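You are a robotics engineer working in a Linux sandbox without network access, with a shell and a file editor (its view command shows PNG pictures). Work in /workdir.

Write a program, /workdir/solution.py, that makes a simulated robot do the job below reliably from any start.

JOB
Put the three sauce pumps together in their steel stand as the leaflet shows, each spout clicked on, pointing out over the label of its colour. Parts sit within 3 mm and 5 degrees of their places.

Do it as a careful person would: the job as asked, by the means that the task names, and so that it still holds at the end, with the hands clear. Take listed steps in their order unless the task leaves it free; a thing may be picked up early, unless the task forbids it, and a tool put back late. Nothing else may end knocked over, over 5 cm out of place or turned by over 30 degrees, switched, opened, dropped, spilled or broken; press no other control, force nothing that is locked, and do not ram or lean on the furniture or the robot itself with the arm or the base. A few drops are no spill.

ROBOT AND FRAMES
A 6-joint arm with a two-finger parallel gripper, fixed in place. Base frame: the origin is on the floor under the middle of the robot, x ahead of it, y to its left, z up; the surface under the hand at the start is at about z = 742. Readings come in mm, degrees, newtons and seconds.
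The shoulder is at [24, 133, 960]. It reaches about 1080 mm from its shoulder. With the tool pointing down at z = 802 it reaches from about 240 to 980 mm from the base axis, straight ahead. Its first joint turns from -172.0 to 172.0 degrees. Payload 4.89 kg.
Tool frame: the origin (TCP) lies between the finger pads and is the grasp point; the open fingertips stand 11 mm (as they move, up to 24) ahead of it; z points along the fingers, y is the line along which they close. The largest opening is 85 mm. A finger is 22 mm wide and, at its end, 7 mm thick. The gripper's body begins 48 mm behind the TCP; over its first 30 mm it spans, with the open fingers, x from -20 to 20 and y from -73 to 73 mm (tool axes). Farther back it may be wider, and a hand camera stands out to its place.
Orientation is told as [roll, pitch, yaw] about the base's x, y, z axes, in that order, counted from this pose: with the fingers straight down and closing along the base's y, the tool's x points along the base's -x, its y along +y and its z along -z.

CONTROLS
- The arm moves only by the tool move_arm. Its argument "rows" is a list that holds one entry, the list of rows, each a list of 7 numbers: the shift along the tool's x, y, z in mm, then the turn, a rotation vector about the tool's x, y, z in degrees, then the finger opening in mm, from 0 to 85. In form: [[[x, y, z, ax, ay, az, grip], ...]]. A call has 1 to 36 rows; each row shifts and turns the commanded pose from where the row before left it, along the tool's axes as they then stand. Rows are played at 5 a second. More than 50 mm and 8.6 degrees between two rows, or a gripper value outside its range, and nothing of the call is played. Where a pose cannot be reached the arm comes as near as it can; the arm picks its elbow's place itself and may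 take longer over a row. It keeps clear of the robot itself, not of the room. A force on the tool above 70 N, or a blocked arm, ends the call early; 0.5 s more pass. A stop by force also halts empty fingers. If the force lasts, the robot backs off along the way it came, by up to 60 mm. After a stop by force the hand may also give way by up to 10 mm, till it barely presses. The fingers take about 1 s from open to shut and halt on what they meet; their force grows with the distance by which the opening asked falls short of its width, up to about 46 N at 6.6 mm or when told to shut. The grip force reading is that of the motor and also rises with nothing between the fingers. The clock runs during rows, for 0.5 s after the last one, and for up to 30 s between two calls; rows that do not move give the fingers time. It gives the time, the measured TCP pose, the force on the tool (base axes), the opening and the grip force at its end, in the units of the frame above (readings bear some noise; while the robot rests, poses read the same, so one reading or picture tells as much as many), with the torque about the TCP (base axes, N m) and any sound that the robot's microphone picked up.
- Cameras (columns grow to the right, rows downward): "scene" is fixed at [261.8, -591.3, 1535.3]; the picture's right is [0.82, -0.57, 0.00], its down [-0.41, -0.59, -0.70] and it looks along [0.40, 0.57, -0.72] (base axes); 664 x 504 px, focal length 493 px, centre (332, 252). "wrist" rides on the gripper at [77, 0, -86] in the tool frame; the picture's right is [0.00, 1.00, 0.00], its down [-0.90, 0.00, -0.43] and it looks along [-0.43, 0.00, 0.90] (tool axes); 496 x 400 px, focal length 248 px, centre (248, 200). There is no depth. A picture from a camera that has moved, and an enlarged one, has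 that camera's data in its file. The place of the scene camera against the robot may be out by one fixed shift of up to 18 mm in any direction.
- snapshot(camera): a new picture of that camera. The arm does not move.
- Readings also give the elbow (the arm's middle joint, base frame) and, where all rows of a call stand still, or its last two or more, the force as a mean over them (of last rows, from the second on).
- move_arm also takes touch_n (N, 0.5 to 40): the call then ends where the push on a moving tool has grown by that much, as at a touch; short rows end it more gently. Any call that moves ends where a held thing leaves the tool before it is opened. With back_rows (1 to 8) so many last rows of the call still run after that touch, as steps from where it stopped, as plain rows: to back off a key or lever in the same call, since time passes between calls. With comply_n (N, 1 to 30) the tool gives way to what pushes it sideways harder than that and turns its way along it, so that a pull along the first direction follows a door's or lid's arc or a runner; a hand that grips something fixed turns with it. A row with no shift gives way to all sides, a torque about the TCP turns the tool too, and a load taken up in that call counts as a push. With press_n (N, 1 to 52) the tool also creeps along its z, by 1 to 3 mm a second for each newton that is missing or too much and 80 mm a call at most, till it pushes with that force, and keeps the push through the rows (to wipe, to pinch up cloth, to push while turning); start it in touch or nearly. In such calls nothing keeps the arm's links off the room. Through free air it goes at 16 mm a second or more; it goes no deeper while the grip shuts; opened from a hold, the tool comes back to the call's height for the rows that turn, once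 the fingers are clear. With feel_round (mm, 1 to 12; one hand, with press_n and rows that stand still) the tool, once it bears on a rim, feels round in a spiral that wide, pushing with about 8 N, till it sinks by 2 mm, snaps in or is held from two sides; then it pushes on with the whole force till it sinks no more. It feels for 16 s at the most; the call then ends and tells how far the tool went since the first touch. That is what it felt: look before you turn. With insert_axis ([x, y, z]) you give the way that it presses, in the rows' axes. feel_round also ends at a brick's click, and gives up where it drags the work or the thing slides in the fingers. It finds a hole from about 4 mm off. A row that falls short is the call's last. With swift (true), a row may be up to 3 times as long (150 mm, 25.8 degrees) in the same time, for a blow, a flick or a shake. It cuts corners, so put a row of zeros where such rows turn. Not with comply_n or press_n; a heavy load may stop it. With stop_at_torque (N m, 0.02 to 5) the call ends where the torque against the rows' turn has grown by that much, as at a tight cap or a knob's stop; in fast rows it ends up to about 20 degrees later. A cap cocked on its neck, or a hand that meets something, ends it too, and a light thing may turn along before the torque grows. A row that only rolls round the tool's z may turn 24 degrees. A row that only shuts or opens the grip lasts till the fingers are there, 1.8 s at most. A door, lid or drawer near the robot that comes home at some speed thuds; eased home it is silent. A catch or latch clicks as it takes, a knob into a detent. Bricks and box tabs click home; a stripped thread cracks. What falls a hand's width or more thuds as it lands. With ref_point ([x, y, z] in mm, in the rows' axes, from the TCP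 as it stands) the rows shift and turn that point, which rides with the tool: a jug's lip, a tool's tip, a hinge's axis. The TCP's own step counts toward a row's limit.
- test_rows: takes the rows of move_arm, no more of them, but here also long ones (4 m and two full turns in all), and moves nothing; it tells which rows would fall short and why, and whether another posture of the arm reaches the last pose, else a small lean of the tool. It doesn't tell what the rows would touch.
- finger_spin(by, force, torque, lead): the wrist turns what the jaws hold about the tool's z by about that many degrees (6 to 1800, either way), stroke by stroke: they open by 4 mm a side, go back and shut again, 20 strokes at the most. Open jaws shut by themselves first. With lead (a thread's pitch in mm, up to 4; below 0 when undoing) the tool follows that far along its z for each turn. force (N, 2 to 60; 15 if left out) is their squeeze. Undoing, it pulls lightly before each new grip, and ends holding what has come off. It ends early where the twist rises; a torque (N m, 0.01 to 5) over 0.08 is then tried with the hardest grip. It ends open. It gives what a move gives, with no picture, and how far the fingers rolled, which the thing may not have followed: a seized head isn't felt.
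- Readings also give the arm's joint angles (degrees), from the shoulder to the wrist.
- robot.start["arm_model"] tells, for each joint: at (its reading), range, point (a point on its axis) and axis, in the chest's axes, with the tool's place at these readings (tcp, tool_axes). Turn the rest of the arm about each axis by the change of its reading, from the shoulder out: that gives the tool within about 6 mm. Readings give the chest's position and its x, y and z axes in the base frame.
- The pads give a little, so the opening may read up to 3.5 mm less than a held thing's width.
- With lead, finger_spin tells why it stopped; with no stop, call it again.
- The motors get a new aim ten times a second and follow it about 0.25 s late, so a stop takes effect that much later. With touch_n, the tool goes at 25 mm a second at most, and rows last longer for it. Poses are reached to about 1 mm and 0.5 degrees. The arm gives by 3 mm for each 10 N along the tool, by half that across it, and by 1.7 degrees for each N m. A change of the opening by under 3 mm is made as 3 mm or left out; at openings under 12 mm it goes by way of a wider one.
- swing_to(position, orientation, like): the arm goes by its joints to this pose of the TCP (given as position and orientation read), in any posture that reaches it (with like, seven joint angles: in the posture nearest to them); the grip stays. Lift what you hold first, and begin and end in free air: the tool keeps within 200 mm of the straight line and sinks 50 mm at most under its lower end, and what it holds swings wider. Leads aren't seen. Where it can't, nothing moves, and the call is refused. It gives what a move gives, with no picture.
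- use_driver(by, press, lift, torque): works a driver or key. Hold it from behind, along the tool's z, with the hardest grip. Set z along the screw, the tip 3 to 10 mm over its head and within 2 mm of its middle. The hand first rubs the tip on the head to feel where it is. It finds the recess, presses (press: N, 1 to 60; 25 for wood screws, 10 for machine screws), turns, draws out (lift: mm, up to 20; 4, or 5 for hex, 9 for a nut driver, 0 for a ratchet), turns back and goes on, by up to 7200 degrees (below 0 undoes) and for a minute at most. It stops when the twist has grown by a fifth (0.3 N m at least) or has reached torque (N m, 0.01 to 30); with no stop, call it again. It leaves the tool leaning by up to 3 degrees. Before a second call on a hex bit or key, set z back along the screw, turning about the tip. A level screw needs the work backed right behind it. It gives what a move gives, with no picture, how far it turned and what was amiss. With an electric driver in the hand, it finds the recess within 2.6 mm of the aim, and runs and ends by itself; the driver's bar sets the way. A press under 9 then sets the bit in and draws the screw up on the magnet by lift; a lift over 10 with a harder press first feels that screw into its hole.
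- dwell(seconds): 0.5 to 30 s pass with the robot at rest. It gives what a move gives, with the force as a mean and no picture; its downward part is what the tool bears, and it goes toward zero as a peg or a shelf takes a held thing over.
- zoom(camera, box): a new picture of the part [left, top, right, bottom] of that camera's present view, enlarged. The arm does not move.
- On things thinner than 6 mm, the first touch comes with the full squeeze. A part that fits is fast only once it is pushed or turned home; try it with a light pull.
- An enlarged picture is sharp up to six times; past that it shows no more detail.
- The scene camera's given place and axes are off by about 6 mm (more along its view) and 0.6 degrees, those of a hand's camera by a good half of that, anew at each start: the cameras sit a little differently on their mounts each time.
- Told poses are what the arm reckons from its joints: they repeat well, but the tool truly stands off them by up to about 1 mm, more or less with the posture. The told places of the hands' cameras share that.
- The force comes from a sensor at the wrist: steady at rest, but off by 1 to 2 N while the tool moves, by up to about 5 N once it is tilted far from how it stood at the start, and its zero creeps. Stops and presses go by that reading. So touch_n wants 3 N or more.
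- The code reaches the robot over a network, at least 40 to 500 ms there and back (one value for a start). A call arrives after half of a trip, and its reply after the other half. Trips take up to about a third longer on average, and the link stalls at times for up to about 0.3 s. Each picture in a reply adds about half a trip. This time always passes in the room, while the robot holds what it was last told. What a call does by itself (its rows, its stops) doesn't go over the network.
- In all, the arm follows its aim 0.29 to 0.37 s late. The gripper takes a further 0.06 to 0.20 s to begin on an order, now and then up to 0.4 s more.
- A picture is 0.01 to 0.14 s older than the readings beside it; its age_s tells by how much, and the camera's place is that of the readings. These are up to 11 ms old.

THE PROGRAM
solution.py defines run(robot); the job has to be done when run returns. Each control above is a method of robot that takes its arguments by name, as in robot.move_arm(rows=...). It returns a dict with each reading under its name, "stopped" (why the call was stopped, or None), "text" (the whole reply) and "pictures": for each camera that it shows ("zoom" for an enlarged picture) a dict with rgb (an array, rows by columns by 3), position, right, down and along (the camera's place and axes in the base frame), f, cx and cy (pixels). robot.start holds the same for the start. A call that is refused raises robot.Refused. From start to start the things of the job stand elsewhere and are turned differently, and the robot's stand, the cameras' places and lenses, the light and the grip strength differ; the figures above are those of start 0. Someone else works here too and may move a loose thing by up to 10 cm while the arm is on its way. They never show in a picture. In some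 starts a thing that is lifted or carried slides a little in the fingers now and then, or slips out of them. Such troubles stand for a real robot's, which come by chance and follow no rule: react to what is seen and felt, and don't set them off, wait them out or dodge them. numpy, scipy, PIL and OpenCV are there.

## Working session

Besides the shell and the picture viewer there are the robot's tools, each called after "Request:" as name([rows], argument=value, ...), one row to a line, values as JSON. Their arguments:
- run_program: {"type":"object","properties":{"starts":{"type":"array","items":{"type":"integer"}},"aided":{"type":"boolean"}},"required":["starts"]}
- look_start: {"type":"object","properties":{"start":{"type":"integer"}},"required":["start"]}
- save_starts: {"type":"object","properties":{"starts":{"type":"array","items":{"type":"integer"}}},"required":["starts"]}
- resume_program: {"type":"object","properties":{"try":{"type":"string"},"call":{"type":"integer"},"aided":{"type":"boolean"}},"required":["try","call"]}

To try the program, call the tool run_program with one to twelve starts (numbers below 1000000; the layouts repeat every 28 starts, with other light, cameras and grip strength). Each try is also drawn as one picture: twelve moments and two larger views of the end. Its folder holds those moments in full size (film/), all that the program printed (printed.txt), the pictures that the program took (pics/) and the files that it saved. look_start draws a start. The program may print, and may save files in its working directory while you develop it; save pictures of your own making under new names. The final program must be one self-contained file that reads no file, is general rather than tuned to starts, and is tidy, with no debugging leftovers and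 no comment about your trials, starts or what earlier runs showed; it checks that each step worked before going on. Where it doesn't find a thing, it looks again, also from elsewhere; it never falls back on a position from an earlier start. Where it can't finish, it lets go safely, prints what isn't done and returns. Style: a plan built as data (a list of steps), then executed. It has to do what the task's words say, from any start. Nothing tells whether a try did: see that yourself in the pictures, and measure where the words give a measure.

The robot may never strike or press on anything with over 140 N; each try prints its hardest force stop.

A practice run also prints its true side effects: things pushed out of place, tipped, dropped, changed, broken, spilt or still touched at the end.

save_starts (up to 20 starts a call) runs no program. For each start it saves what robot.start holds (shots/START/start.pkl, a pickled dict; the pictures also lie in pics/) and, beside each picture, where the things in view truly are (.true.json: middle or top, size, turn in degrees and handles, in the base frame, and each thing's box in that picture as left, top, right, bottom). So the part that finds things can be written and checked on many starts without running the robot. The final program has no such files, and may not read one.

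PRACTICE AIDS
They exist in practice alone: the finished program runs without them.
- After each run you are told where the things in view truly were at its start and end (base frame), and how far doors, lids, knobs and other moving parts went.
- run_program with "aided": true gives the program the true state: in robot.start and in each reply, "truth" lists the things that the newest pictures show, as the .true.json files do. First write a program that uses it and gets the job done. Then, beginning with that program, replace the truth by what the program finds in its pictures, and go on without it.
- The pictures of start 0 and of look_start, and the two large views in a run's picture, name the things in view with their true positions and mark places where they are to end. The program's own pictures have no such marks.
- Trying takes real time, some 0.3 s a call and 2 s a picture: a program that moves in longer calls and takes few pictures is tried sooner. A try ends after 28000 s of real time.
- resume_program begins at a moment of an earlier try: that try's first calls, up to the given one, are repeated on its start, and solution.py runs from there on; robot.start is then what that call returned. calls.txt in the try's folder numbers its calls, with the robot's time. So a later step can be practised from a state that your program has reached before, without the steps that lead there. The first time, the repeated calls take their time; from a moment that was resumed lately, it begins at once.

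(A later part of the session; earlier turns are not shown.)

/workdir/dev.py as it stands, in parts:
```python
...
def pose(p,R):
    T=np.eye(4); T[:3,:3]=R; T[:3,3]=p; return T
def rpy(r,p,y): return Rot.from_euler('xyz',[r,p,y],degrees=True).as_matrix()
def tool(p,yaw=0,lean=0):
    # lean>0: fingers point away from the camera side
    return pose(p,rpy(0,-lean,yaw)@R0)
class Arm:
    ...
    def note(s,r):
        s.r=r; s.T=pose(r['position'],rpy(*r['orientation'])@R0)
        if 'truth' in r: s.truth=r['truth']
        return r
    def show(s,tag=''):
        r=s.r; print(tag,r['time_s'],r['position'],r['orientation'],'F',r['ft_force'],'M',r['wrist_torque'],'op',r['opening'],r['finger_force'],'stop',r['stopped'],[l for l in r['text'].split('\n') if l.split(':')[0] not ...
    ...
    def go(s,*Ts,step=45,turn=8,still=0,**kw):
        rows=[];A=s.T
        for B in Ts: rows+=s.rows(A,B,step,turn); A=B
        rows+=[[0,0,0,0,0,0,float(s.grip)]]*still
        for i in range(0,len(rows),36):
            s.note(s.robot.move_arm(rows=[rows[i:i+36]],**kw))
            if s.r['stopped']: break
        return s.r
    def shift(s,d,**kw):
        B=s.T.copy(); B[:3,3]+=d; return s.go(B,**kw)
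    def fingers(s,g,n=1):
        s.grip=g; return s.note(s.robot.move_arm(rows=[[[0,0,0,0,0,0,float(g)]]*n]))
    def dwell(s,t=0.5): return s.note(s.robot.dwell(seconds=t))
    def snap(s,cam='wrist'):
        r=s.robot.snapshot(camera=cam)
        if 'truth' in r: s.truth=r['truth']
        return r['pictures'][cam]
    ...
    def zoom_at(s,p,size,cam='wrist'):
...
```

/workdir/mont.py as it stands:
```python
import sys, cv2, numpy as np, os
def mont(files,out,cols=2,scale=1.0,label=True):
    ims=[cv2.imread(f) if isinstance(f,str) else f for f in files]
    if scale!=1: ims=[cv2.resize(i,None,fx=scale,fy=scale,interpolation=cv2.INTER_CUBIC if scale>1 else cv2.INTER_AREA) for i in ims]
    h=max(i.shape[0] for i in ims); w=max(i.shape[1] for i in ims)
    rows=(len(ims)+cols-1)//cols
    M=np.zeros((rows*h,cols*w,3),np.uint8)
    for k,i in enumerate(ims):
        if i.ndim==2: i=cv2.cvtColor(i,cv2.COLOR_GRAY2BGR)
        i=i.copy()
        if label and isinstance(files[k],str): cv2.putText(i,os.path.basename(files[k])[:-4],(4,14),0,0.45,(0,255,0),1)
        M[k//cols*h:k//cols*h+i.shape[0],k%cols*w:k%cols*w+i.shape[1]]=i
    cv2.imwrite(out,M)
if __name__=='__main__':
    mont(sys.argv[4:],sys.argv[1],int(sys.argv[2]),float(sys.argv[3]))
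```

View /workdir/tmp/b.png

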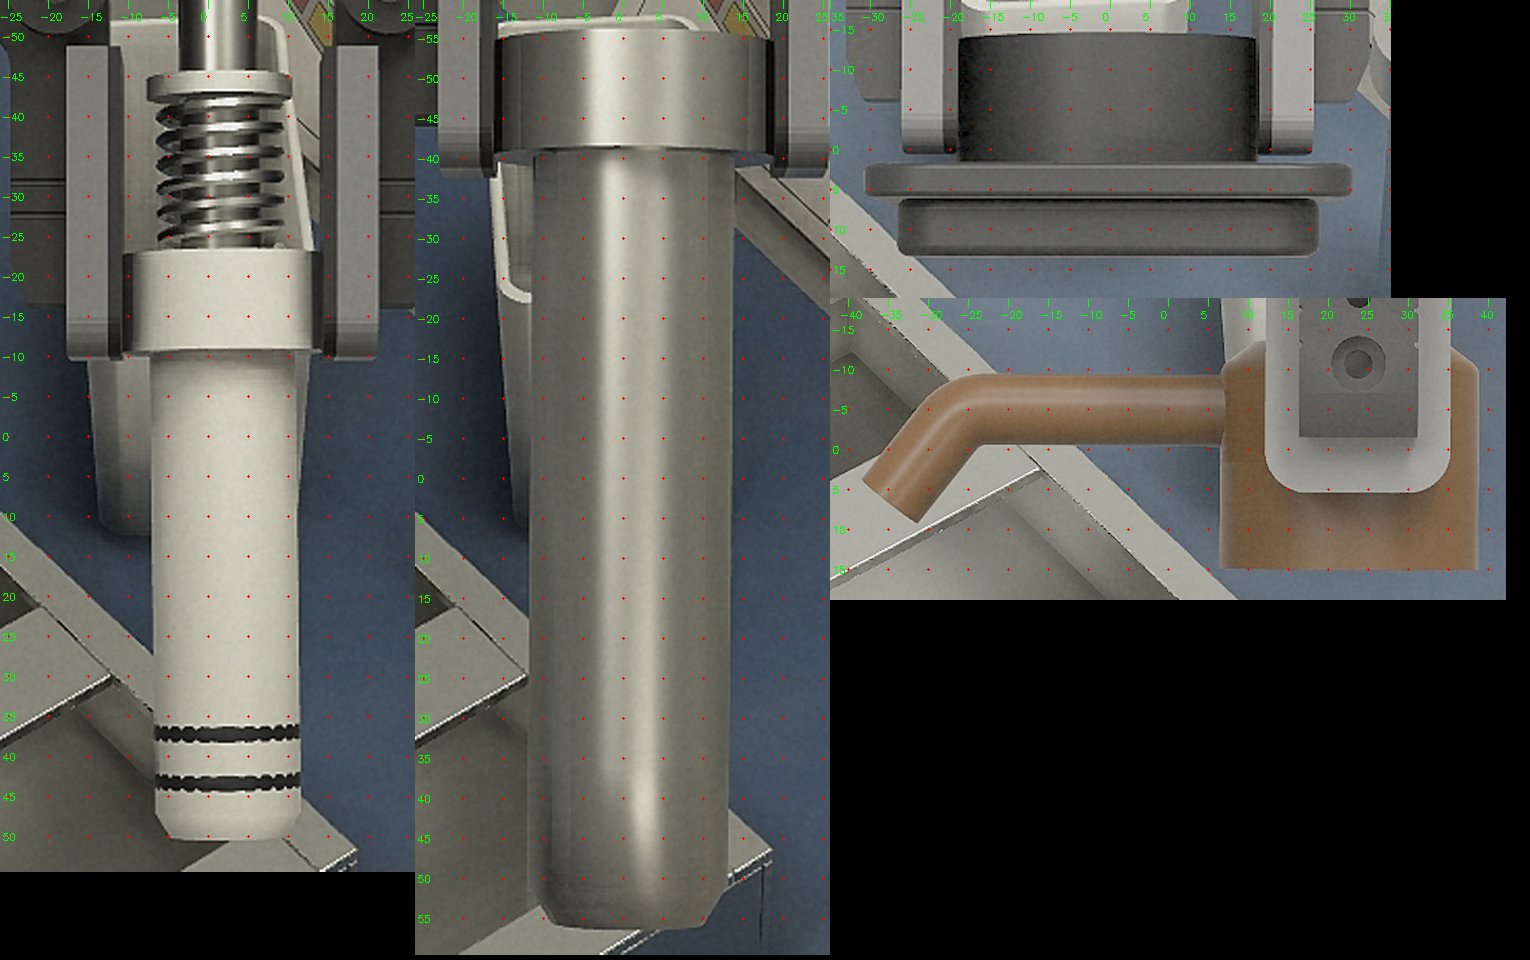

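```bash
cd /workdir; cat > solution.py <<'EOF'
import sys; sys.path.insert(0,'/workdir')
from dev import *
def run(robot):
    a=Arm(robot); truth=list(a.truth)
    def exact(T):
        for k in range(3):
            a.go(T,step=10)
            if np.linalg.norm(T[:3,3]-a.T[:3,3])<.3: break
    wrap=lambda y:(y+180)%360-180
    S=truth[0]; sy=S['yaw']; sc=np.array(S['centre'][:2])
    def bay(i,y=0): return sc+(rpy(0,0,sy)@[86*(i-1),y,0])[:2]
    def xfer(p,yaw,z,op,shut,q,yaw2,z2,over,push=8):
        a.go(tool([*p,1020],yaw)); a.fingers(op); a.go(tool([*p,z+30],yaw)); exact(tool([*p,z],yaw))
        a.fingers(shut); a.show('grip'); a.go(tool([*p,z+30],yaw),step=10); a.go(tool([*p,1020],yaw)); a.go(tool([*q,1020],yaw2)); a.show('carried')
        a.go(tool([*q,z2+over+10],yaw2)); exact(tool([*q,z2+over],yaw2)); a.zoom_at(a.T[:3,3]+[0,0,-over],130)
        a.go(tool([*q,z2-12],yaw2),step=4,touch_n=push); a.show('set %.1f'%z2); a.dwell(); a.show('  ')
    def leave(op):
        a.fingers(op); a.show('open'); a.shift([0,0,30],step=10); B=a.T.copy(); B[2,3]=1020; a.go(B)
    for i,t in enumerate([t for t in truth if t['name']=='sauce pot']):
        xfer(t['centre'][:2],(t['yaw']+180)%180-90,t['centre'][2]+45+2,74,54,bay(i),sy+90,835,55); leave(68)
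    a.zoom_at([*sc,833],250)
    for i,t in enumerate([t for t in truth if t['name']=='pump lid']):
        p=np.array(t['centre'][:2])+(rpy(0,0,t['yaw'])@[0,-25,0])[:2]
        xfer(p,t['yaw']+90,t['centre'][2]+24,55,33,bay(i,-25),sy+90,863,12); leave(50)
    a.zoom_at([*sc,853],250)
    for i,t in enumerate([t for t in truth if t['name']=='pump barrel']):
        xfer(t['centre'][:2],-10,t['centre'][2]+54.5+12,55,30,bay(i,-25),sy+90,880,100); leave(50)
    a.zoom_at([*sc,868],250)
    for i,t in enumerate([t for t in truth if t['name']=='pump plunger']):
        xfer(t['centre'][:2],-90,831,45,20,bay(i,-25),sy+90,894,66); leave(40)
    a.zoom_at([*sc,900],250)
    for i,n in enumerate(['red','yellow','brown']):
        t=[t for t in truth if t['name']==n+' spout'][0]
        p=np.array(t['centre'][:2])+(rpy(0,0,t['yaw'])@[0,22.5,0])[:2]
        xfer(p,t['yaw']+90,770,55,0,bay(i,-25),sy+90,931,18,5)
        if i<2:
          for k in range(14):
            a.shift([0,0,-1.5] ,still=2) if i==0 else a.note(robot.move_arm(rows=[[[0,0,1.5,0,0,0,0]]+[[0]*7]*2])); a.show('   push')
            if 'click' in a.r['text'] or a.r['ft_force'][2]>50: break
        else:
            a.note(robot.move_arm(rows=[[[0]*7]*10],press_n=45)); a.show('press')
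        a.zoom_at([*bay(i,-25),900],150,'scene')
        a.shift([0,0,1],still=2); a.show('   back')
        leave(50)
    a.zoom_at([*sc,900],250)
    a.zoom_at([*sc,860],300,'scene')
    print([ (t['name'],t['foot_top_z'],t['tilt']) for t in a.truth])
EOF
```

```text
(no output)
```

Request:
run_program(starts=[0], aided=true)

```text
start 0: the program ran to its end; ended at 485 s after 336 calls; force stops 0; side effects: none; picture: runs/007_start0/film.png
truly, at the start (base frame, mm): sauce pump stand middle [559.0, 18.0, 766.0], turned -86.0 degrees; sauce pot middle [713.0, 74.0, 786.0], turned 150.0 degrees; pump lid middle [545.0, 210.0, 755.0], turned -92.0 degrees; pump barrel middle [856.0, -281.0, 794.0], turned 102.0 degrees; pump plunger middle [613.0, -276.0, 798.0], turned -90.0 degrees; sauce pot middle [689.0, 261.0, 786.0], turned 132.0 degrees; pump lid middle [461.0, 306.0, 755.0], turned -85.0 degrees; pump barrel middle [741.0, -48.0, 796.0], turned 132.0 degrees; pump plunger middle [675.0, -276.0, 798.0], turned -90.0 degrees; sauce pot middle [694.0, 452.0, 786.0], turned -100.0 degrees; pump lid middle [521.0, 464.0, 755.0], turned -18.0 degrees; pump barrel middle [816.0, -362.0, 794.0], turned -49.0 degrees; pump plunger middle [737.0, -276.0, 798.0], turned -90.0 degrees; red spout middle [428.0, -130.0, 754.0], turned -146.0 degrees; yellow spout middle [381.0, -271.0, 754.0], turned -104.0 degrees; brown spout middle [402.0, 32.0, 754.0], turned -121.0 degrees
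truly, at the end (base frame, mm): sauce pump stand middle [559.0, 18.0, 766.0], turned -86.0 degrees; sauce pot middle [552.0, 104.0, 794.0], turned 94.0 degrees; pump lid middle [551.0, 105.0, 846.0], turned -86.0 degrees; pump barrel middle [529.0, 104.0, 819.0], turned 114.0 degrees; pump plunger middle [529.0, 104.0, 879.0], turned 4.0 degrees; sauce pot middle [558.0, 19.0, 794.0], turned 94.0 degrees; pump lid middle [557.0, 18.0, 846.0], turned -86.0 degrees; pump barrel middle [534.0, 17.0, 819.0], turned 146.0 degrees; pump plunger middle [534.0, 16.0, 866.0], turned 4.0 degrees; sauce pot middle [642.0, 406.0, 786.0], turned -101.0 degrees; pump lid middle [570.0, -71.0, 783.0], turned -95.0 degrees; pump barrel middle [554.0, -74.0, 802.0], turned -33.0 degrees; pump plunger middle [495.0, -138.0, 754.0], turned 67.0 degrees; red spout middle [416.0, -136.0, 754.0], turned -166.0 degrees; yellow spout middle [511.0, 15.0, 923.0], turned -85.0 degrees; brown spout middle [376.0, -134.0, 751.0], turned -95.0 degrees
force: [0.3, 0.79, 15.32]']
   push 442.7 [533.9, 16.5, 938.5] [0.0, 0.4, 4.1] F [1.7, 1.5, 17.8] M [-0.1, -0.03, 0.02] op 32.1 45.6 stop None ['mean force: [1.71, 1.63, 17.65]']
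   push 444.1 [534.1, 16.6, 938.4] [-0.1, 0.4, 4.0] F [-0.4, 0.9, 22.8] M [-0.15, 0.0, 0.01] op 32.1 46.1 stop None ['mean force: [-0.23, 0.87, 22.46]']
   push 445.4 [534.2, 16.4, 938.3] [-0.1, 0.4, 4.0] F [-0.7, 1.0, 25.6] M [-0.13, 0.06, 0.01] op 32.1 46.0 stop None ['mean force: [-0.23, 1.41, 25.11]']
   push 446.8 [534.7, 15.8, 938.2] [-0.1, 0.3, 4.1] F [-0.4, 1.8, 29.7] M [-0.11, 0.05, 0.01] op 32.1 45.8 stop None ['mean force: [-0.4, 2.01, 29.3]']
   back 448.4 [534.7, 16.2, 938.2] [-0.2, 0.3, 4.0] F [0.2, 0.5, 27.3] M [-0.17, 0.03, 0.01] op 32.1 45.5 stop None ['mean force: [0.25, 0.47, 27.58]']
open 450.6 [534.5, 16.3, 938.7] [-0.2, 0.3, 4.0] F [0.0, 1.0, 0.1] M [-0.16, -0.01, 0.01] op 49.7 0.0 stop None ['mean force: [0.14, 1.07, 0.34]']
grip 462.8 [421.6, 20.0, 770.1] [-0.2, 0.3, -30.9] F [0.1, 0.1, 0.6] M [-0.03, 0.0, -0.02] op 32.1 45.6 stop None ['mean force: [-0.13, 0.31, 0.94]']
carried 467.8 [540.3, -70.2, 1020.1] [-0.1, -0.1, 3.7] F [0.2, 0.8, -0.1] M [-0.14, 0.01, 0.0] op 32.1 46.0 stop None []
set 931.0 474.7 [540.3, -69.4, 919.4] [0.2, -0.2, 3.8] F [0.0, 0.5, 0.4] M [-0.09, -0.01, 0.02] op 32.1 45.4 stop None []
   475.8 [540.2, -69.4, 919.4] [0.2, -0.2, 3.8] F [0.0, 0.4, 0.4] M [-0.08, -0.02, 0.02] op 32.1 46.2 stop None ['mean force: [-0.02, 0.53, 0.43]']
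press 478.5 [540.6, -69.5, 859.5] [0.2, -0.2, 3.8] F [-0.2, 1.1, 1.3] M [-0.17, 0.06, -0.01] op 32.1 45.7 stop None ['mean force: [0.53, 0.42, 0.58]']
   back 480.1 [540.8, -69.4, 860.5] [0.2, -0.2, 3.8] F [0.1, 0.5, 0.7] M [-0.08, 0.0, -0.02] op 32.1 46.1 stop None ['mean force: [0.29, 0.57, 0.81]']
open 481.5 [540.8, -69.4, 860.5] [0.2, -0.2, 3.8] F [0.5, 0.7, 1.2] M [-0.12, 0.07, -0.01] op 49.7 0.0 stop None ['mean force: [0.3, 0.56, 0.98]']
[('sauce pump stand', [741.0, 791.0], 0), ('sauce pot', [749.0, 839.0], 0), ('pump lid', [832.0, 859.0], 0), ('pump barrel', [764.0, 873.0], 0), ('pump plunger', [826.0, 932.0], 0), ('sauce pot', [749.0, 839.0], 0), ('pump lid', [832.0, 859.0], 0), ('pump barrel', [764.0, 873.0], 0), ('pump plunger', [813.0, 920.0], 0), ('sauce pot', [741.0, 831.0], 0), ('pump lid', [746.0, 819.0], 23), ('pump barrel', [745.0, 859.0], 28), ('pump plunger', [732.0, 776.0], 86), ('red spout', [740.0, 768.0], 0), ('yellow spout', [909.0, 937.0], 0), ('brown spout', [727.0, 776.0], 92)]
```

```bash
cd /workdir; sed 's/stopped in row \([0-9]*\): the force on the tool changed[^"]*"\]/TOUCH \1/; s/M \[[^]]*\]//; s/stop None//' runs/007_start0/printed.txt | grep -v "^carried\|^open\|^grip" | cut -c1-170 | head -64; F=(runs/007_start0/pics/*_zoom.png); python3 mont.py tmp/a.png 5 0.8 ${F[@]:0:20}
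```

```text
set 835.0 24.6 [552.5, 104.0, 841.1] [-0.2, 0.1, 3.7] F [-0.5, 0.0, 0.7]  op 57.5 17.2 stop stopped in row 15: the force on the tool changed by as much as was asked; the 
   25.7 [552.5, 104.1, 841.1] [-0.2, 0.2, 3.7] F [-0.7, 0.1, 0.2]  op 57.5 17.2  ['mean force: [-0.46, 0.16, 0.17]']
set 835.0 53.2 [559.0, 17.8, 841.5] [-0.1, -0.3, 4.4] F [-0.3, 0.3, 0.8]  op 57.5 18.1 stop stopped in row 15: the force on the tool changed by as much as was asked; the 
   54.3 [559.2, 17.6, 841.7] [0.1, -0.1, 4.4] F [0.1, 0.0, 0.9]  op 57.5 17.8  ['mean force: [0.0, 0.1, 0.57]']
set 835.0 84.0 [565.1, -67.3, 823.0] [0.1, 0.4, 4.1] F [0.2, -0.1, 0.2]  op 54.0 0.1  []
   85.1 [565.1, -67.4, 823.1] [0.5, 0.1, 4.1] F [0.1, 0.8, 0.1]  op 54.0 0.0  ['mean force: [0.18, 0.35, 0.16]']
set 863.0 111.3 [527.8, 102.0, 869.7] [0.3, 0.0, 4.1] F [0.6, 0.0, 1.1]  op 38.1 26.3 stop stopped in row 4: the force on the tool changed by as much as was asked; the co
   112.4 [527.9, 101.9, 869.7] [0.3, 0.0, 4.1] F [0.3, -0.4, 0.8]  op 38.1 26.5  ['mean force: [0.35, -0.15, 0.96]']
set 863.0 139.0 [534.6, 16.1, 869.3] [-0.2, -0.3, 4.0] F [-0.3, 0.1, 1.5]  op 38.1 25.9 stop stopped in row 4: the force on the tool changed by as much as was asked; the 
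   140.1 [534.6, 16.1, 869.3] [-0.2, -0.2, 4.0] F [-0.1, 0.2, 1.3]  op 38.1 25.9  ['mean force: [-0.22, 0.12, 1.35]']
set 863.0 167.1 [540.2, -69.6, 851.1] [-0.4, 0.2, 4.3] F [0.4, 0.1, 0.0]  op 38.1 26.1  []
   168.2 [540.2, -69.5, 851.2] [-0.4, 0.2, 4.3] F [0.5, 0.4, -0.2]  op 38.1 26.6  ['mean force: [0.29, 0.23, -0.11]']
set 880.0 200.0 [529.0, 102.4, 883.9] [0.1, -0.1, 4.0] F [-0.4, 0.1, -0.3]  op 35.6 25.8 stop stopped in row 28: the force on the tool changed by as much as was asked; th
   201.1 [529.0, 102.4, 884.2] [0.1, -0.1, 4.0] F [-0.2, 0.1, -0.5]  op 35.6 26.9  ['mean force: [-0.27, 0.21, -0.43]']
set 880.0 228.2 [534.9, 15.9, 885.4] [0.1, -0.2, 4.0] F [0.4, 0.4, 0.7]  op 35.6 26.3 stop stopped in row 27: the force on the tool changed by as much as was asked; the c
   229.3 [534.2, 16.4, 885.1] [0.1, -0.2, 4.1] F [1.3, -0.5, 1.0]  op 35.6 26.6  ['mean force: [0.79, 0.05, 0.77]']
set 880.0 258.4 [539.8, -69.0, 919.2] [0.2, 0.2, 3.9] F [0.8, 0.0, -0.3]  op 35.1 25.7 stop stopped in row 18: the force on the tool changed by as much as was asked; the 
   259.5 [540.0, -69.0, 919.9] [0.2, 0.2, 3.9] F [0.4, 0.1, -0.6]  op 35.1 26.1  ['mean force: [0.54, 0.09, -0.65]']
set 894.0 287.7 [528.8, 102.3, 953.4] [-0.1, -0.3, 4.0] F [0.3, 0.3, -0.4]  op 25.9 26.6 stop stopped in row 4: the force on the tool changed by as much as was asked; the
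   288.8 [528.9, 102.4, 954.1] [-0.1, -0.3, 4.0] F [0.4, 0.2, -0.4]  op 25.9 27.0  ['mean force: [0.38, 0.32, -0.44]']
set 894.0 316.6 [534.7, 16.2, 954.7] [0.1, 0.0, 4.2] F [0.5, -0.1, 0.4]  op 25.9 26.5 stop stopped in row 4: the force on the tool changed by as much as was asked; the co
   317.7 [534.7, 16.2, 954.7] [0.1, 0.0, 4.2] F [0.5, 0.1, 0.4]  op 25.9 27.2  ['mean force: [0.31, -0.02, 0.28]']
set 894.0 348.7 [539.4, -69.9, 896.7] [0.3, 0.0, 3.9] F [0.6, 0.2, 0.8]  op 25.9 26.7 stop stopped in row 19: the force on the tool changed by as much as was asked; the c
   349.8 [539.4, -69.8, 896.7] [0.3, 0.0, 3.9] F [0.3, 0.3, 0.0]  op 25.9 27.2  ['mean force: [0.25, 0.34, 0.15]']
set 931.0 376.7 [527.9, 101.6, 942.7] [0.2, 0.4, 3.9] F [0.3, 1.6, 6.4]  op 52.1 6.4 stop stopped in row 3: the force on the tool changed by as much as was asked; the com
   377.8 [528.0, 101.6, 943.2] [0.2, 0.4, 3.9] F [0.1, 1.5, 6.8]  op 51.6 6.0  ['mean force: [0.31, 1.56, 6.64]']
   push 379.2 [526.9, 101.4, 941.8] [0.2, 0.4, 3.9] F [0.9, 1.6, 7.3]  op 52.4 5.5  ['mean force: [0.83, 1.54, 7.39]']
   push 380.6 [527.4, 101.2, 941.4] [0.2, 0.4, 3.9] F [0.4, 2.2, 9.0]  op 52.4 4.6  ['mean force: [0.41, 1.88, 8.86]']
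   push 381.9 [527.5, 101.7, 940.8] [0.1, 0.3, 3.9] F [1.1, 2.8, 13.9]  op 52.4 4.8  ['mean force: [0.58, 2.54, 13.06]']
   push 383.3 [527.9, 101.5, 940.7] [0.1, 0.3, 3.9] F [0.7, 3.1, 16.0]  op 52.4 4.9  ['mean force: [0.64, 2.99, 16.06]']
   push 384.7 [527.8, 101.9, 940.4] [0.1, 0.2, 3.9] F [1.1, 3.3, 18.4]  op 52.4 5.1  ['mean force: [0.85, 3.3, 18.33]']
   push 386.1 [527.8, 101.9, 940.2] [0.0, 0.1, 3.9] F [0.8, 3.9, 21.4]  op 52.4 4.8  ['mean force: [0.19, 3.64, 20.71]']
   push 387.5 [528.1, 102.2, 937.9] [0.0, 0.1, 3.9] F [0.8, 3.7, 21.3]  op 52.4 4.8  ['mean force: [0.56, 3.69, 21.03]']
   push 388.9 [528.3, 101.7, 935.9] [0.0, 0.2, 3.9] F [0.6, 3.7, 18.9]  op 52.4 5.3  ['mean force: [0.64, 3.76, 18.81]']
   push 390.2 [528.1, 102.1, 934.9] [0.0, 0.2, 3.9] F [1.1, 3.8, 19.2]  op 52.4 5.1  ['mean force: [0.9, 3.85, 19.43]']
   push 391.6 [527.7, 101.8, 933.0] [0.0, 0.2, 3.9] F [1.2, 3.8, 19.0]  op 52.4 5.4  ['mean force: [1.24, 3.69, 19.14]']
   push 393.0 [528.2, 101.7, 931.7] [0.0, 0.2, 3.9] F [0.5, 3.6, 19.2]  op 52.4 5.3  ['mean force: [0.47, 3.73, 19.01]']
   push 394.4 [528.1, 102.4, 929.6] [0.1, 0.2, 3.9] F [0.9, 3.4, 18.3]  op 52.4 5.1  ['mean force: [0.96, 3.43, 18.49]']
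   push 395.8 [527.8, 101.9, 928.2] [0.1, 0.2, 3.9] F [1.5, 3.3, 17.8]  op 52.4 4.8  ['mean force: [1.33, 3.6, 18.02]']
   push 397.2 [528.3, 102.2, 927.1] [0.1, 0.2, 3.9] F [0.5, 4.1, 17.7]  op 52.4 5.3  ['mean force: [0.47, 4.13, 17.77]']
   back 398.7 [528.1, 102.2, 927.1] [0.1, 0.2, 3.9] F [1.9, 3.0, 15.4]  op 52.4 4.7  ['mean force: [1.68, 3.33, 15.79]']
set 931.0 426.4 [534.4, 16.3, 946.7] [0.1, 0.1, 4.1] F [0.5, 1.1, 0.2]  op 32.1 45.8 stop stopped in row 3: the force on the tool changed by as much as was asked; the com
   427.5 [533.9, 16.8, 948.0] [0.0, 0.7, 4.0] F [0.8, 0.9, 0.1]  op 32.1 45.7  ['mean force: [0.6, 0.86, 0.01]']
   push 428.8 [534.1, 16.8, 946.1] [0.0, 0.7, 4.0] F [1.0, 0.8, 0.5]  op 32.1 45.9  ['mean force: [0.8, 0.72, 0.7]']
   push 430.2 [533.6, 16.5, 946.0] [0.0, 0.5, 4.1] F [2.0, 0.6, 3.8]  op 32.1 46.0  ['mean force: [1.87, 0.72, 3.22]']
   push 431.6 [534.3, 16.5, 945.4] [0.0, 0.4, 4.1] F [1.5, 1.0, 7.2]  op 32.1 46.0  ['mean force: [1.66, 0.93, 6.95]']
   push 433.0 [534.3, 16.8, 945.3] [-0.1, 0.4, 4.0] F [1.0, 0.3, 10.4]  op 32.1 46.1  ['mean force: [1.02, 0.26, 10.43]']
   push 434.4 [534.1, 16.6, 945.1] [-0.1, 0.3, 4.0] F [1.0, 0.3, 13.0]  op 32.1 45.9  ['mean force: [1.92, 1.28, 12.85]']
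   push 435.8 [534.5, 17.0, 943.7] [-0.1, 0.4, 4.0] F [0.8, 0.9, 14.1]  op 32.1 45.6  ['mean force: [0.77, 0.8, 14.08]']
   push 437.1 [534.0, 17.1, 942.6] [-0.1, 0.4, 4.0] F [0.9, 0.7, 14.4]  op 32.1 45.7  ['mean force: [1.11, 1.04, 14.12]']
   push 438.5 [533.9, 16.6, 940.6] [-0.1, 0.4, 4.0] F [1.5, 0.8, 14.0]  op 32.1 45.8  ['mean force: [1.17, 1.06, 13.93]']
   push 439.9 [533.7, 16.7, 940.0] [-0.1, 0.4, 4.0] F [1.5, 0.7, 14.2]  op 32.1 45.6  ['mean force: [1.49, 0.7, 14.23]']
   push 441.3 [534.0, 16.7, 938.6] [-0.1, 0.5, 4.0] F [0.6, 0.4, 15.6]  op 32.1 45.6  ['mean force: [0.3, 0.79, 15.32]']
   push 442.7 [533.9, 16.5, 938.5] [0.0, 0.4, 4.1] F [1.7, 1.5, 17.8]  op 32.1 45.6  ['mean force: [1.71, 1.63, 17.65]']
   push 444.1 [534.1, 16.6, 938.4] [-0.1, 0.4, 4.0] F [-0.4, 0.9, 22.8]  op 32.1 46.1  ['mean force: [-0.23, 0.87, 22.46]']
   push 445.4 [534.2, 16.4, 938.3] [-0.1, 0.4, 4.0] F [-0.7, 1.0, 25.6]  op 32.1 46.0  ['mean force: [-0.23, 1.41, 25.11]']
   push 446.8 [534.7, 15.8, 938.2] [-0.1, 0.3, 4.1] F [-0.4, 1.8, 29.7]  op 32.1 45.8  ['mean force: [-0.4, 2.01, 29.3]']
   back 448.4 [534.7, 16.2, 938.2] [-0.2, 0.3, 4.0] F [0.2, 0.5, 27.3]  op 32.1 45.5  ['mean force: [0.25, 0.47, 27.58]']
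set 931.0 474.7 [540.3, -69.4, 919.4] [0.2, -0.2, 3.8] F [0.0, 0.5, 0.4]  op 32.1 45.4  []
   475.8 [540.2, -69.4, 919.4] [0.2, -0.2, 3.8] F [0.0, 0.4, 0.4]  op 32.1 46.2  ['mean force: [-0.02, 0.53, 0.43]']
press 478.5 [540.6, -69.5, 859.5] [0.2, -0.2, 3.8] F [-0.2, 1.1, 1.3]  op 32.1 45.7  ['mean force: [0.53, 0.42, 0.58]']
   back 480.1 [540.8, -69.4, 860.5] [0.2, -0.2, 3.8] F [0.1, 0.5, 0.7]  op 32.1 46.1  ['mean force: [0.29, 0.57, 0.81]']
[('sauce pump stand', [741.0, 791.0], 0), ('sauce pot', [749.0, 839.0], 0), ('pump lid', [832.0, 859.0], 0), ('pump barrel', [764.0, 873.0], 0), ('pump plunger', [826.0, 
```

View /workdir/tmp/a.png

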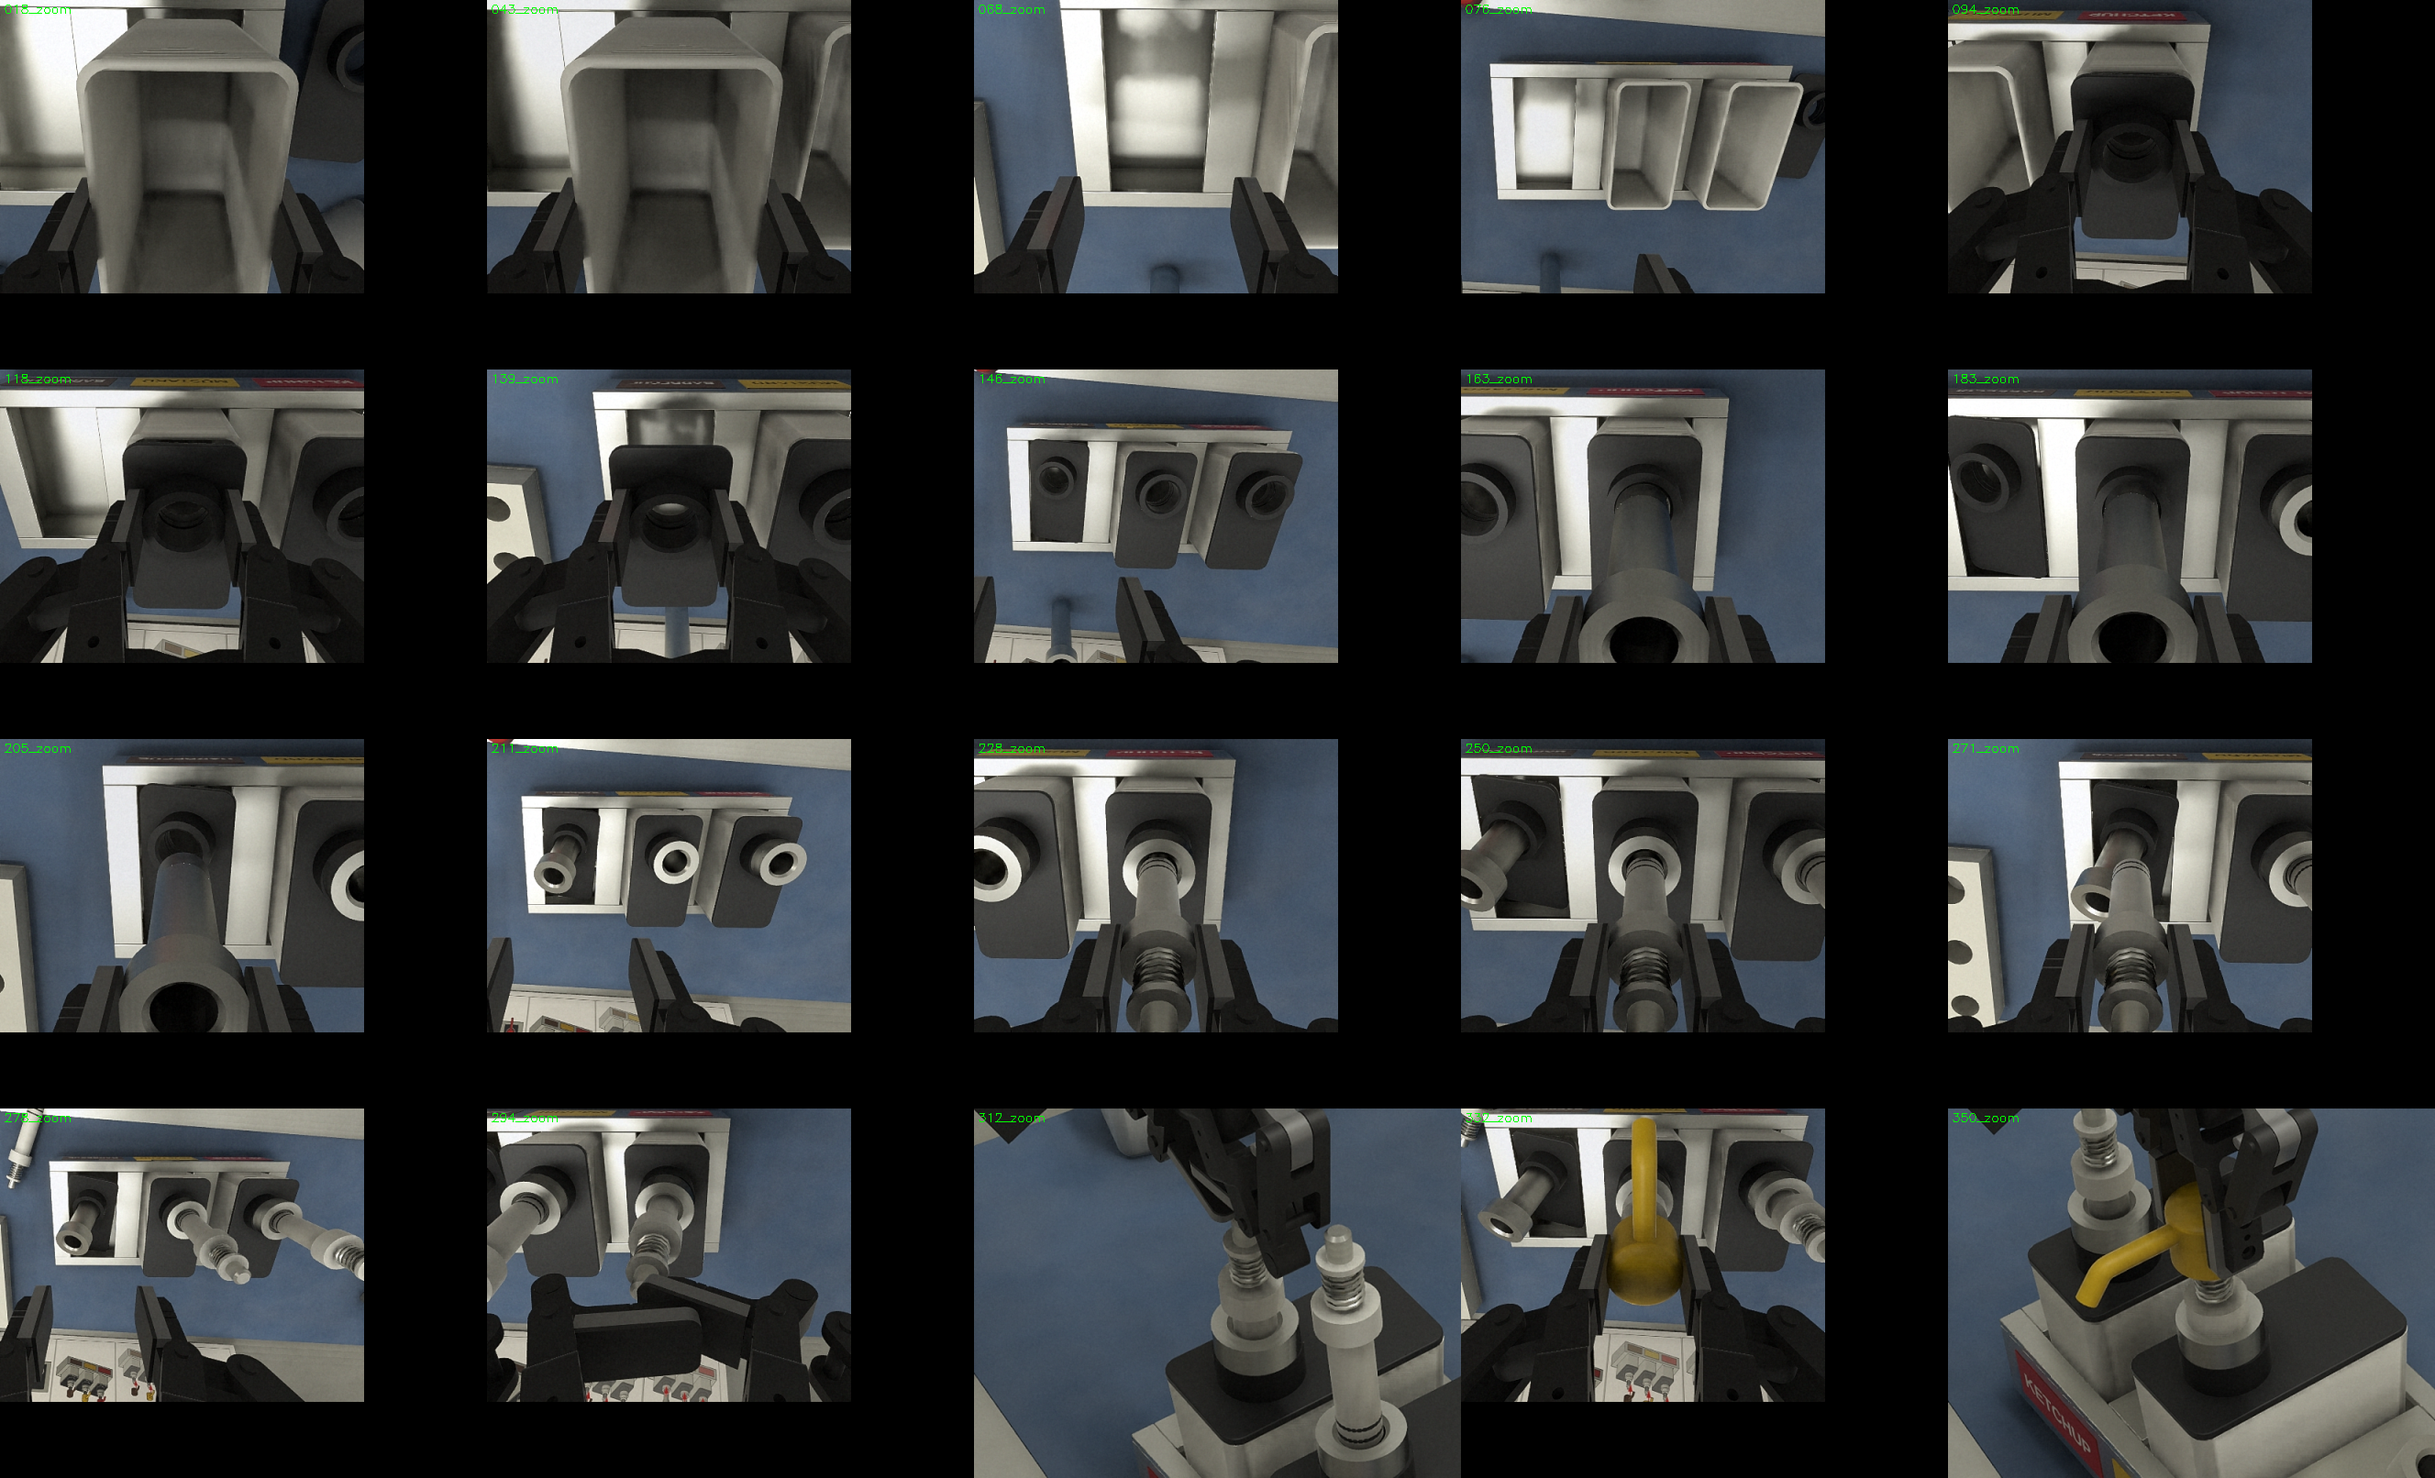

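```bash
cd /workdir; sed 's/M \[[^]]*\]//; s/stop None//' runs/007_start0/printed.txt | grep  "^carried\|^grip" | cut -c1-170 | tail -8; grep -n -i "sound\|click\|thud" runs/007_start0/printed.txt | head; sed -n '262,290p' runs/007_start0/calls.txt; ls runs/007_start0/film
```

```text
grip 333.7 [736.9, -276.2, 831.7] [0.0, 0.3, -89.6] F [0.4, 0.0, 0.3]  op 25.9 26.9  ['mean force: [0.52, 0.12, 0.22]']
carried 339.8 [539.5, -70.2, 1019.5] [0.0, -0.2, 3.9] F [0.6, 0.0, 0.0]  op 25.9 27.4  []
grip 365.3 [437.3, -146.5, 761.9] [-1.4, 1.1, -55.7] F [1.0, 1.0, 1.0]  op 37.5 21.9 stop stopped in row 1: the held thing left the tool; the commanded pose is now the me
carried 371.1 [529.2, 101.8, 1020.2] [-0.2, 0.0, 3.8] F [0.4, 0.5, 0.0]  op 38.3 19.9  []
grip 414.8 [402.8, -276.8, 770.0] [0.2, -0.1, -14.0] F [0.1, 0.3, 1.2]  op 32.1 45.1  ['mean force: [0.25, 0.48, 0.98]']
carried 420.6 [534.2, 16.3, 1020.6] [0.1, -0.2, 4.1] F [0.8, 0.6, -0.5]  op 32.1 45.9  []
grip 462.8 [421.6, 20.0, 770.1] [-0.2, 0.3, -30.9] F [0.1, 0.1, 0.6]  op 32.1 45.6  ['mean force: [-0.13, 0.31, 0.94]']
carried 467.8 [540.3, -70.2, 1020.1] [-0.1, -0.1, 3.7] F [0.2, 0.8, -0.1]  op 32.1 46.0  []
262 386.1 s move_arm
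263 387.5 s move_arm
264 388.9 s move_arm
265 390.2 s move_arm
266 391.6 s move_arm
267 393.0 s move_arm
268 394.4 s move_arm
269 395.8 s move_arm
270 397.2 s move_arm
271 397.2 s zoom
272 398.7 s move_arm
273 401.4 s move_arm
274 402.7 s move_arm
275 403.9 s move_arm
276 406.4 s move_arm
277 407.6 s move_arm
278 409.4 s move_arm
279 411.0 s move_arm
280 412.0 s move_arm
281 413.0 s move_arm
282 414.8 s move_arm
283 416.4 s move_arm
284 418.2 s move_arm
285 420.6 s move_arm
286 421.8 s move_arm
287 423.1 s move_arm
288 424.1 s move_arm
289 425.1 s move_arm
290 425.2 s zoom
00_0s.png
01_25s.png
02_47s.png
03_76s.png
04_101s.png
05_129s.png
06_162s.png
07_205s.png
08_254s.png
09_334s.png
10_415s.png
11_485s.png
```

```bash
cd /workdir; awk '$2>348 && $2<373' runs/007_start0/calls.txt; grep "^grip 365" runs/007_start0/printed.txt; grep -B3 "^grip 365" runs/007_start0/printed.txt | head -3 | cut -c1-200
```

```text
234 348.7 s move_arm
235 349.8 s dwell
236 351.2 s move_arm
237 352.6 s move_arm
238 354.0 s move_arm
239 354.1 s zoom
240 356.5 s move_arm
241 358.1 s move_arm
242 359.9 s move_arm
243 361.3 s move_arm
244 362.5 s move_arm
245 363.4 s move_arm
246 365.3 s move_arm
247 366.9 s move_arm
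248 368.7 s move_arm
249 371.1 s move_arm
250 372.2 s move_arm
grip 365.3 [437.3, -146.5, 761.9] [-1.4, 1.1, -55.7] F [1.0, 1.0, 1.0] M [-0.08, 0.06, -0.02] op 37.5 21.9 stop stopped in row 1: the held thing left the tool; the commanded pose is now the measured one ['mean force: [3.81, 2.02, 15.97]', 'stopped in row 1: the held thing left the tool; the commanded pose is now the measured one']
set 894.0 348.7 [539.4, -69.9, 896.7] [0.3, 0.0, 3.9] F [0.6, 0.2, 0.8] M [-0.04, 0.04, 0.0] op 25.9 26.7 stop stopped in row 19: the force on the tool changed by as much as was asked; the commanded p
   349.8 [539.4, -69.8, 896.7] [0.3, 0.0, 3.9] F [0.3, 0.3, 0.0] M [-0.04, 0.03, 0.0] op 25.9 27.2 stop None ['mean force: [0.25, 0.34, 0.15]']
open 351.2 [539.4, -69.8, 896.7] [0.3, 0.0, 3.9] F [0.3, 0.5, 0.2] M [-0.08, 0.02, 0.0] op 40.8 0.0 stop None ['mean force: [0.24, 0.34, 0.18]']
```

```bash
cd /workdir; cat > solution.py <<'EOF'
import sys; sys.path.insert(0,'/workdir')
from dev import *
def run(robot):
    a=Arm(robot); a.grip=55; a.show('start'); print([t for t in a.truth if 'red' in t['name']])
    p=a.T[:3,3]+[0,0,-20]
    a.zoom_at(p,100); a.zoom_at(p,140,'scene')
    a.fingers(0); a.show('shut'); a.zoom_at(p,100); a.zoom_at(p,140,'scene');print([t for t in a.truth if 'red' in t['name']])
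    a.dwell(); a.show()
EOF
```

```text
(no output)
```

Request:
resume_program(try="007_start0", call=245, aided=true)

```text
start 0: the program ran to its end; ended at 371 s after 8 calls; force stops 0; side effects: sauce spout0 is still touched; picture: runs/008_start0/film.png
truly, at the start (base frame, mm): sauce pump stand middle [559.0, 18.0, 766.0], turned -86.0 degrees; sauce pot middle [713.0, 74.0, 786.0], turned 150.0 degrees; pump lid middle [545.0, 210.0, 755.0], turned -92.0 degrees; pump barrel middle [856.0, -281.0, 794.0], turned 102.0 degrees; pump plunger middle [613.0, -276.0, 798.0], turned -90.0 degrees; sauce pot middle [689.0, 261.0, 786.0], turned 132.0 degrees; pump lid middle [461.0, 306.0, 755.0], turned -85.0 degrees; pump barrel middle [741.0, -48.0, 796.0], turned 132.0 degrees; pump plunger middle [675.0, -276.0, 798.0], turned -90.0 degrees; sauce pot middle [694.0, 452.0, 786.0], turned -100.0 degrees; pump lid middle [521.0, 464.0, 755.0], turned -18.0 degrees; pump barrel middle [816.0, -362.0, 794.0], turned -49.0 degrees; pump plunger middle [737.0, -276.0, 798.0], turned -90.0 degrees; red spout middle [428.0, -130.0, 754.0], turned -146.0 degrees; yellow spout middle [381.0, -271.0, 754.0], turned -104.0 degrees; brown spout middle [402.0, 32.0, 754.0], turned -121.0 degrees
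truly, at the end (base frame, mm): sauce pump stand middle [559.0, 18.0, 766.0], turned -86.0 degrees; sauce pot middle [552.0, 104.0, 794.0], turned 93.0 degrees; pump lid middle [552.0, 103.0, 846.0], turned -87.0 degrees; pump barrel middle [529.0, 102.0, 819.0], turned 113.0 degrees; pump plunger middle [529.0, 102.0, 921.0], turned 4.0 degrees; sauce pot middle [558.0, 18.0, 794.0], turned 94.0 degrees; pump lid middle [557.0, 18.0, 846.0], turned -86.0 degrees; pump plunger middle [534.0, 17.0, 921.0], turned 4.0 degrees; sauce pot middle [642.0, 406.0, 786.0], turned -101.0 degrees; pump lid middle [569.0, -71.0, 783.0], turned -95.0 degrees; pump barrel middle [553.0, -74.0, 802.0], turned -33.0 degrees; pump plunger middle [495.0, -138.0, 754.0], turned 67.0 degrees; red spout middle [405.0, -132.0, 758.0], turned -149.0 degrees; yellow spout middle [381.0, -271.0, 754.0], turned -104.0 degrees; brown spout middle [402.0, 32.0, 754.0], turned -121.0 degrees; pump drainer middle [675.0, -245.0, 756.0], turned -90.0 degrees
start 363.4 [435.1, -148.1, 757.0] [-2.1, 1.3, -55.9] F [1.5, 0.4, 10.6] M [-0.06, -0.08, 0.01] op 60.5 3.1 stop None []
[{'name': 'red spout', 'centre': [421.0, -126.0, 754.0], 'size': [32.0, 77.0, 28.0], 'yaw': -165.0, 'tilt': 0, 'foot_top_z': [740.0, 768.0]}]
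shut 369.7 [435.5, -147.6, 758.6] [-2.2, 1.7, -55.8] F [1.6, 1.6, 14.1] M [0.01, 0.0, 0.02] op 38.9 18.3 stop None ['mean force: [2.17, 1.83, 14.33]']
[{'name': 'red spout', 'centre': [405.0, -132.0, 758.0], 'size': [32.0, 77.0, 28.0], 'yaw': -149.0, 'tilt': 14, 'foot_top_z': [740.0, 775.0]}]
 371.2 [435.5, -147.6, 758.6] [-2.2, 1.7, -55.8] F [1.9, 1.9, 14.4] M [-0.04, 0.04, 0.01] op 38.9 18.7 stop None ['mean force: [1.75, 1.67, 14.23]']
```

```bash
cd /workdir; F=(runs/008_start0/pics/*_zoom.png); python3 mont.py tmp/a.png 4 0.6 ${F[@]}
```

```text
(no output)
```

View /workdir/tmp/a.png

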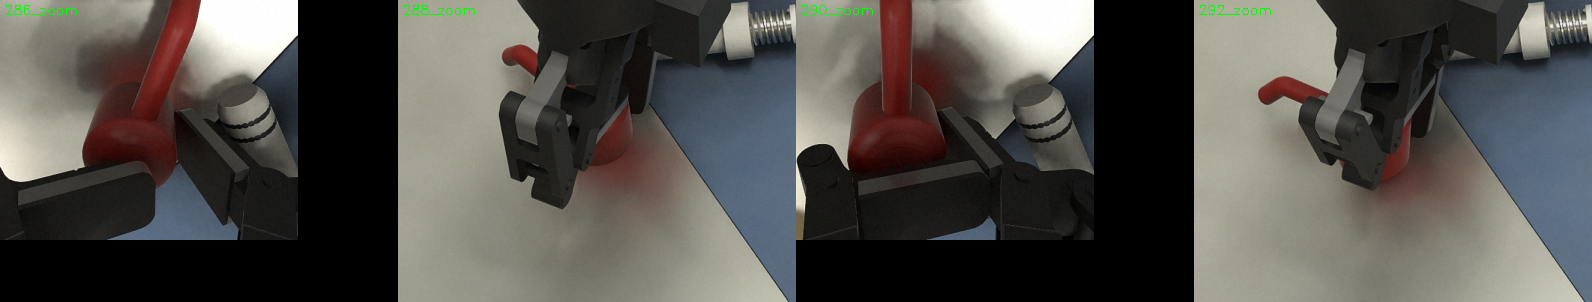

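```bash
cd /workdir; cat > solution.py <<'EOF'
import sys; sys.path.insert(0,'/workdir')
from dev import *
def run(robot):
    a=Arm(robot); truth=list(a.truth)
    al=np.array([0.395,0.5741,-0.7172]); dn=np.array([-0.4065,-0.5909,-0.6968])
    c=np.array([261.8,-591.3,1535.3])+al*700
    for s,op in ((0,85),(0,50),(0,26),(90,50)):
        R=np.array([-al,np.cross(dn,-al),dn]).T; R=Rot.from_matrix(R).as_matrix()@rpy(0,0,s)
        a.grip=op; a.go(pose(c+dn*70+[-40,0,60],R)); a.dwell(); a.show('shown'); a.zoom_at(a.T[:3,3]-dn*90,270,'scene')
    a.grip=85
    for p,yaw,lean in (([650,-250,1050],0,-10),([650,-250,1000],80,-10),([640,200,1100],0,-10),([500,0,1100],0,30),([600,-350,1100],40,30),([500,350,1100],30,20),([450,-300,1100],0,-20),([450,250,1100],0,-20)):
        a.go(tool(p,yaw,lean)); a.dwell(); a.snap()
    print([t for t in a.truth if 'pump' not in t['name'] or 'drain' in t['name']])
    a.go(tool([550,-245,1000],0)); a.zoom_at([675,-245,770],200)
    print([t for t in a.truth if 'drain' in t['name']])
    sy=-86.08; sc=np.array([558.8,17.9])
    def bay(i,y=0): return sc+(rpy(0,0,sy)@[86*(i-1),y,0])[:2]
    def xfer(p,yaw,z,op,shut,q,yaw2,z2,over,push=8):
        a.go(tool([*p,1030],yaw)); a.fingers(op); a.go(tool([*p,z+30],yaw)); a.go(tool([*p,z],yaw),step=10)
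        a.fingers(shut); a.show('grip'); a.go(tool([*p,z+30],yaw),step=10); a.go(tool([*p,1030],yaw)); a.go(tool([*q,1030],yaw2)); a.show('carried')
        a.go(tool([*q,z2+over+10],yaw2));a.go(tool([*q,z2+over],yaw2),step=5)
        a.go(tool([*q,z2-12],yaw2),step=4,touch_n=push); a.show('set %.1f'%z2)
    def leave(op):
        a.fingers(op); a.show('open'); a.shift([0,0,30],step=10); B=a.T.copy(); B[2,3]=1030; a.go(B)
    xfer([689.3,260.2],41.7,833,74,54,bay(1),sy+90,841,55); leave(68)
    xfer([436.3,303.3],4.6,779,55,33,bay(1,-25),sy+90,870,12); leave(50)
    xfer([741.2,-48.4],0,862,55,30,bay(1,-25),sy+90,885,100); leave(50)
    xfer([613,-276.5],-90,833,45,0,bay(1,-25),sy+90,901,66,35); leave(40)
    a.zoom_at([*bay(1,-25),900],100,'scene')
    xfer([421.5,20.2],-31,770,55,0,bay(1,-25),sy+90,937,18,4)
    for k in range(24):
        a.note(robot.move_arm(rows=[[[0,0,1.5,0,0,0,0]]+[[0]*7]*2])); a.show('   push')
        if a.r['ft_force'][2]>52: break
    leave(50)
    a.zoom_at([*bay(1,-25),900],100,'scene')
    print([ (t['name'],t['centre'],t['foot_top_z'],t['tilt']) for t in a.truth])
EOF
cat > flt.sh <<'EOF'
sed 's/stopped in row \([0-9]*\): the force on the tool changed[^"]*"\]/TOUCH \1/; s/M \[[^]]*\]//; s/stop None//; s/stop stopped in row \([0-9]*\): the force on the tool changed[^[]*/TOUCH /' $1 | cut -c1-${2:-220}
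EOF
```

```text
(no output)
```

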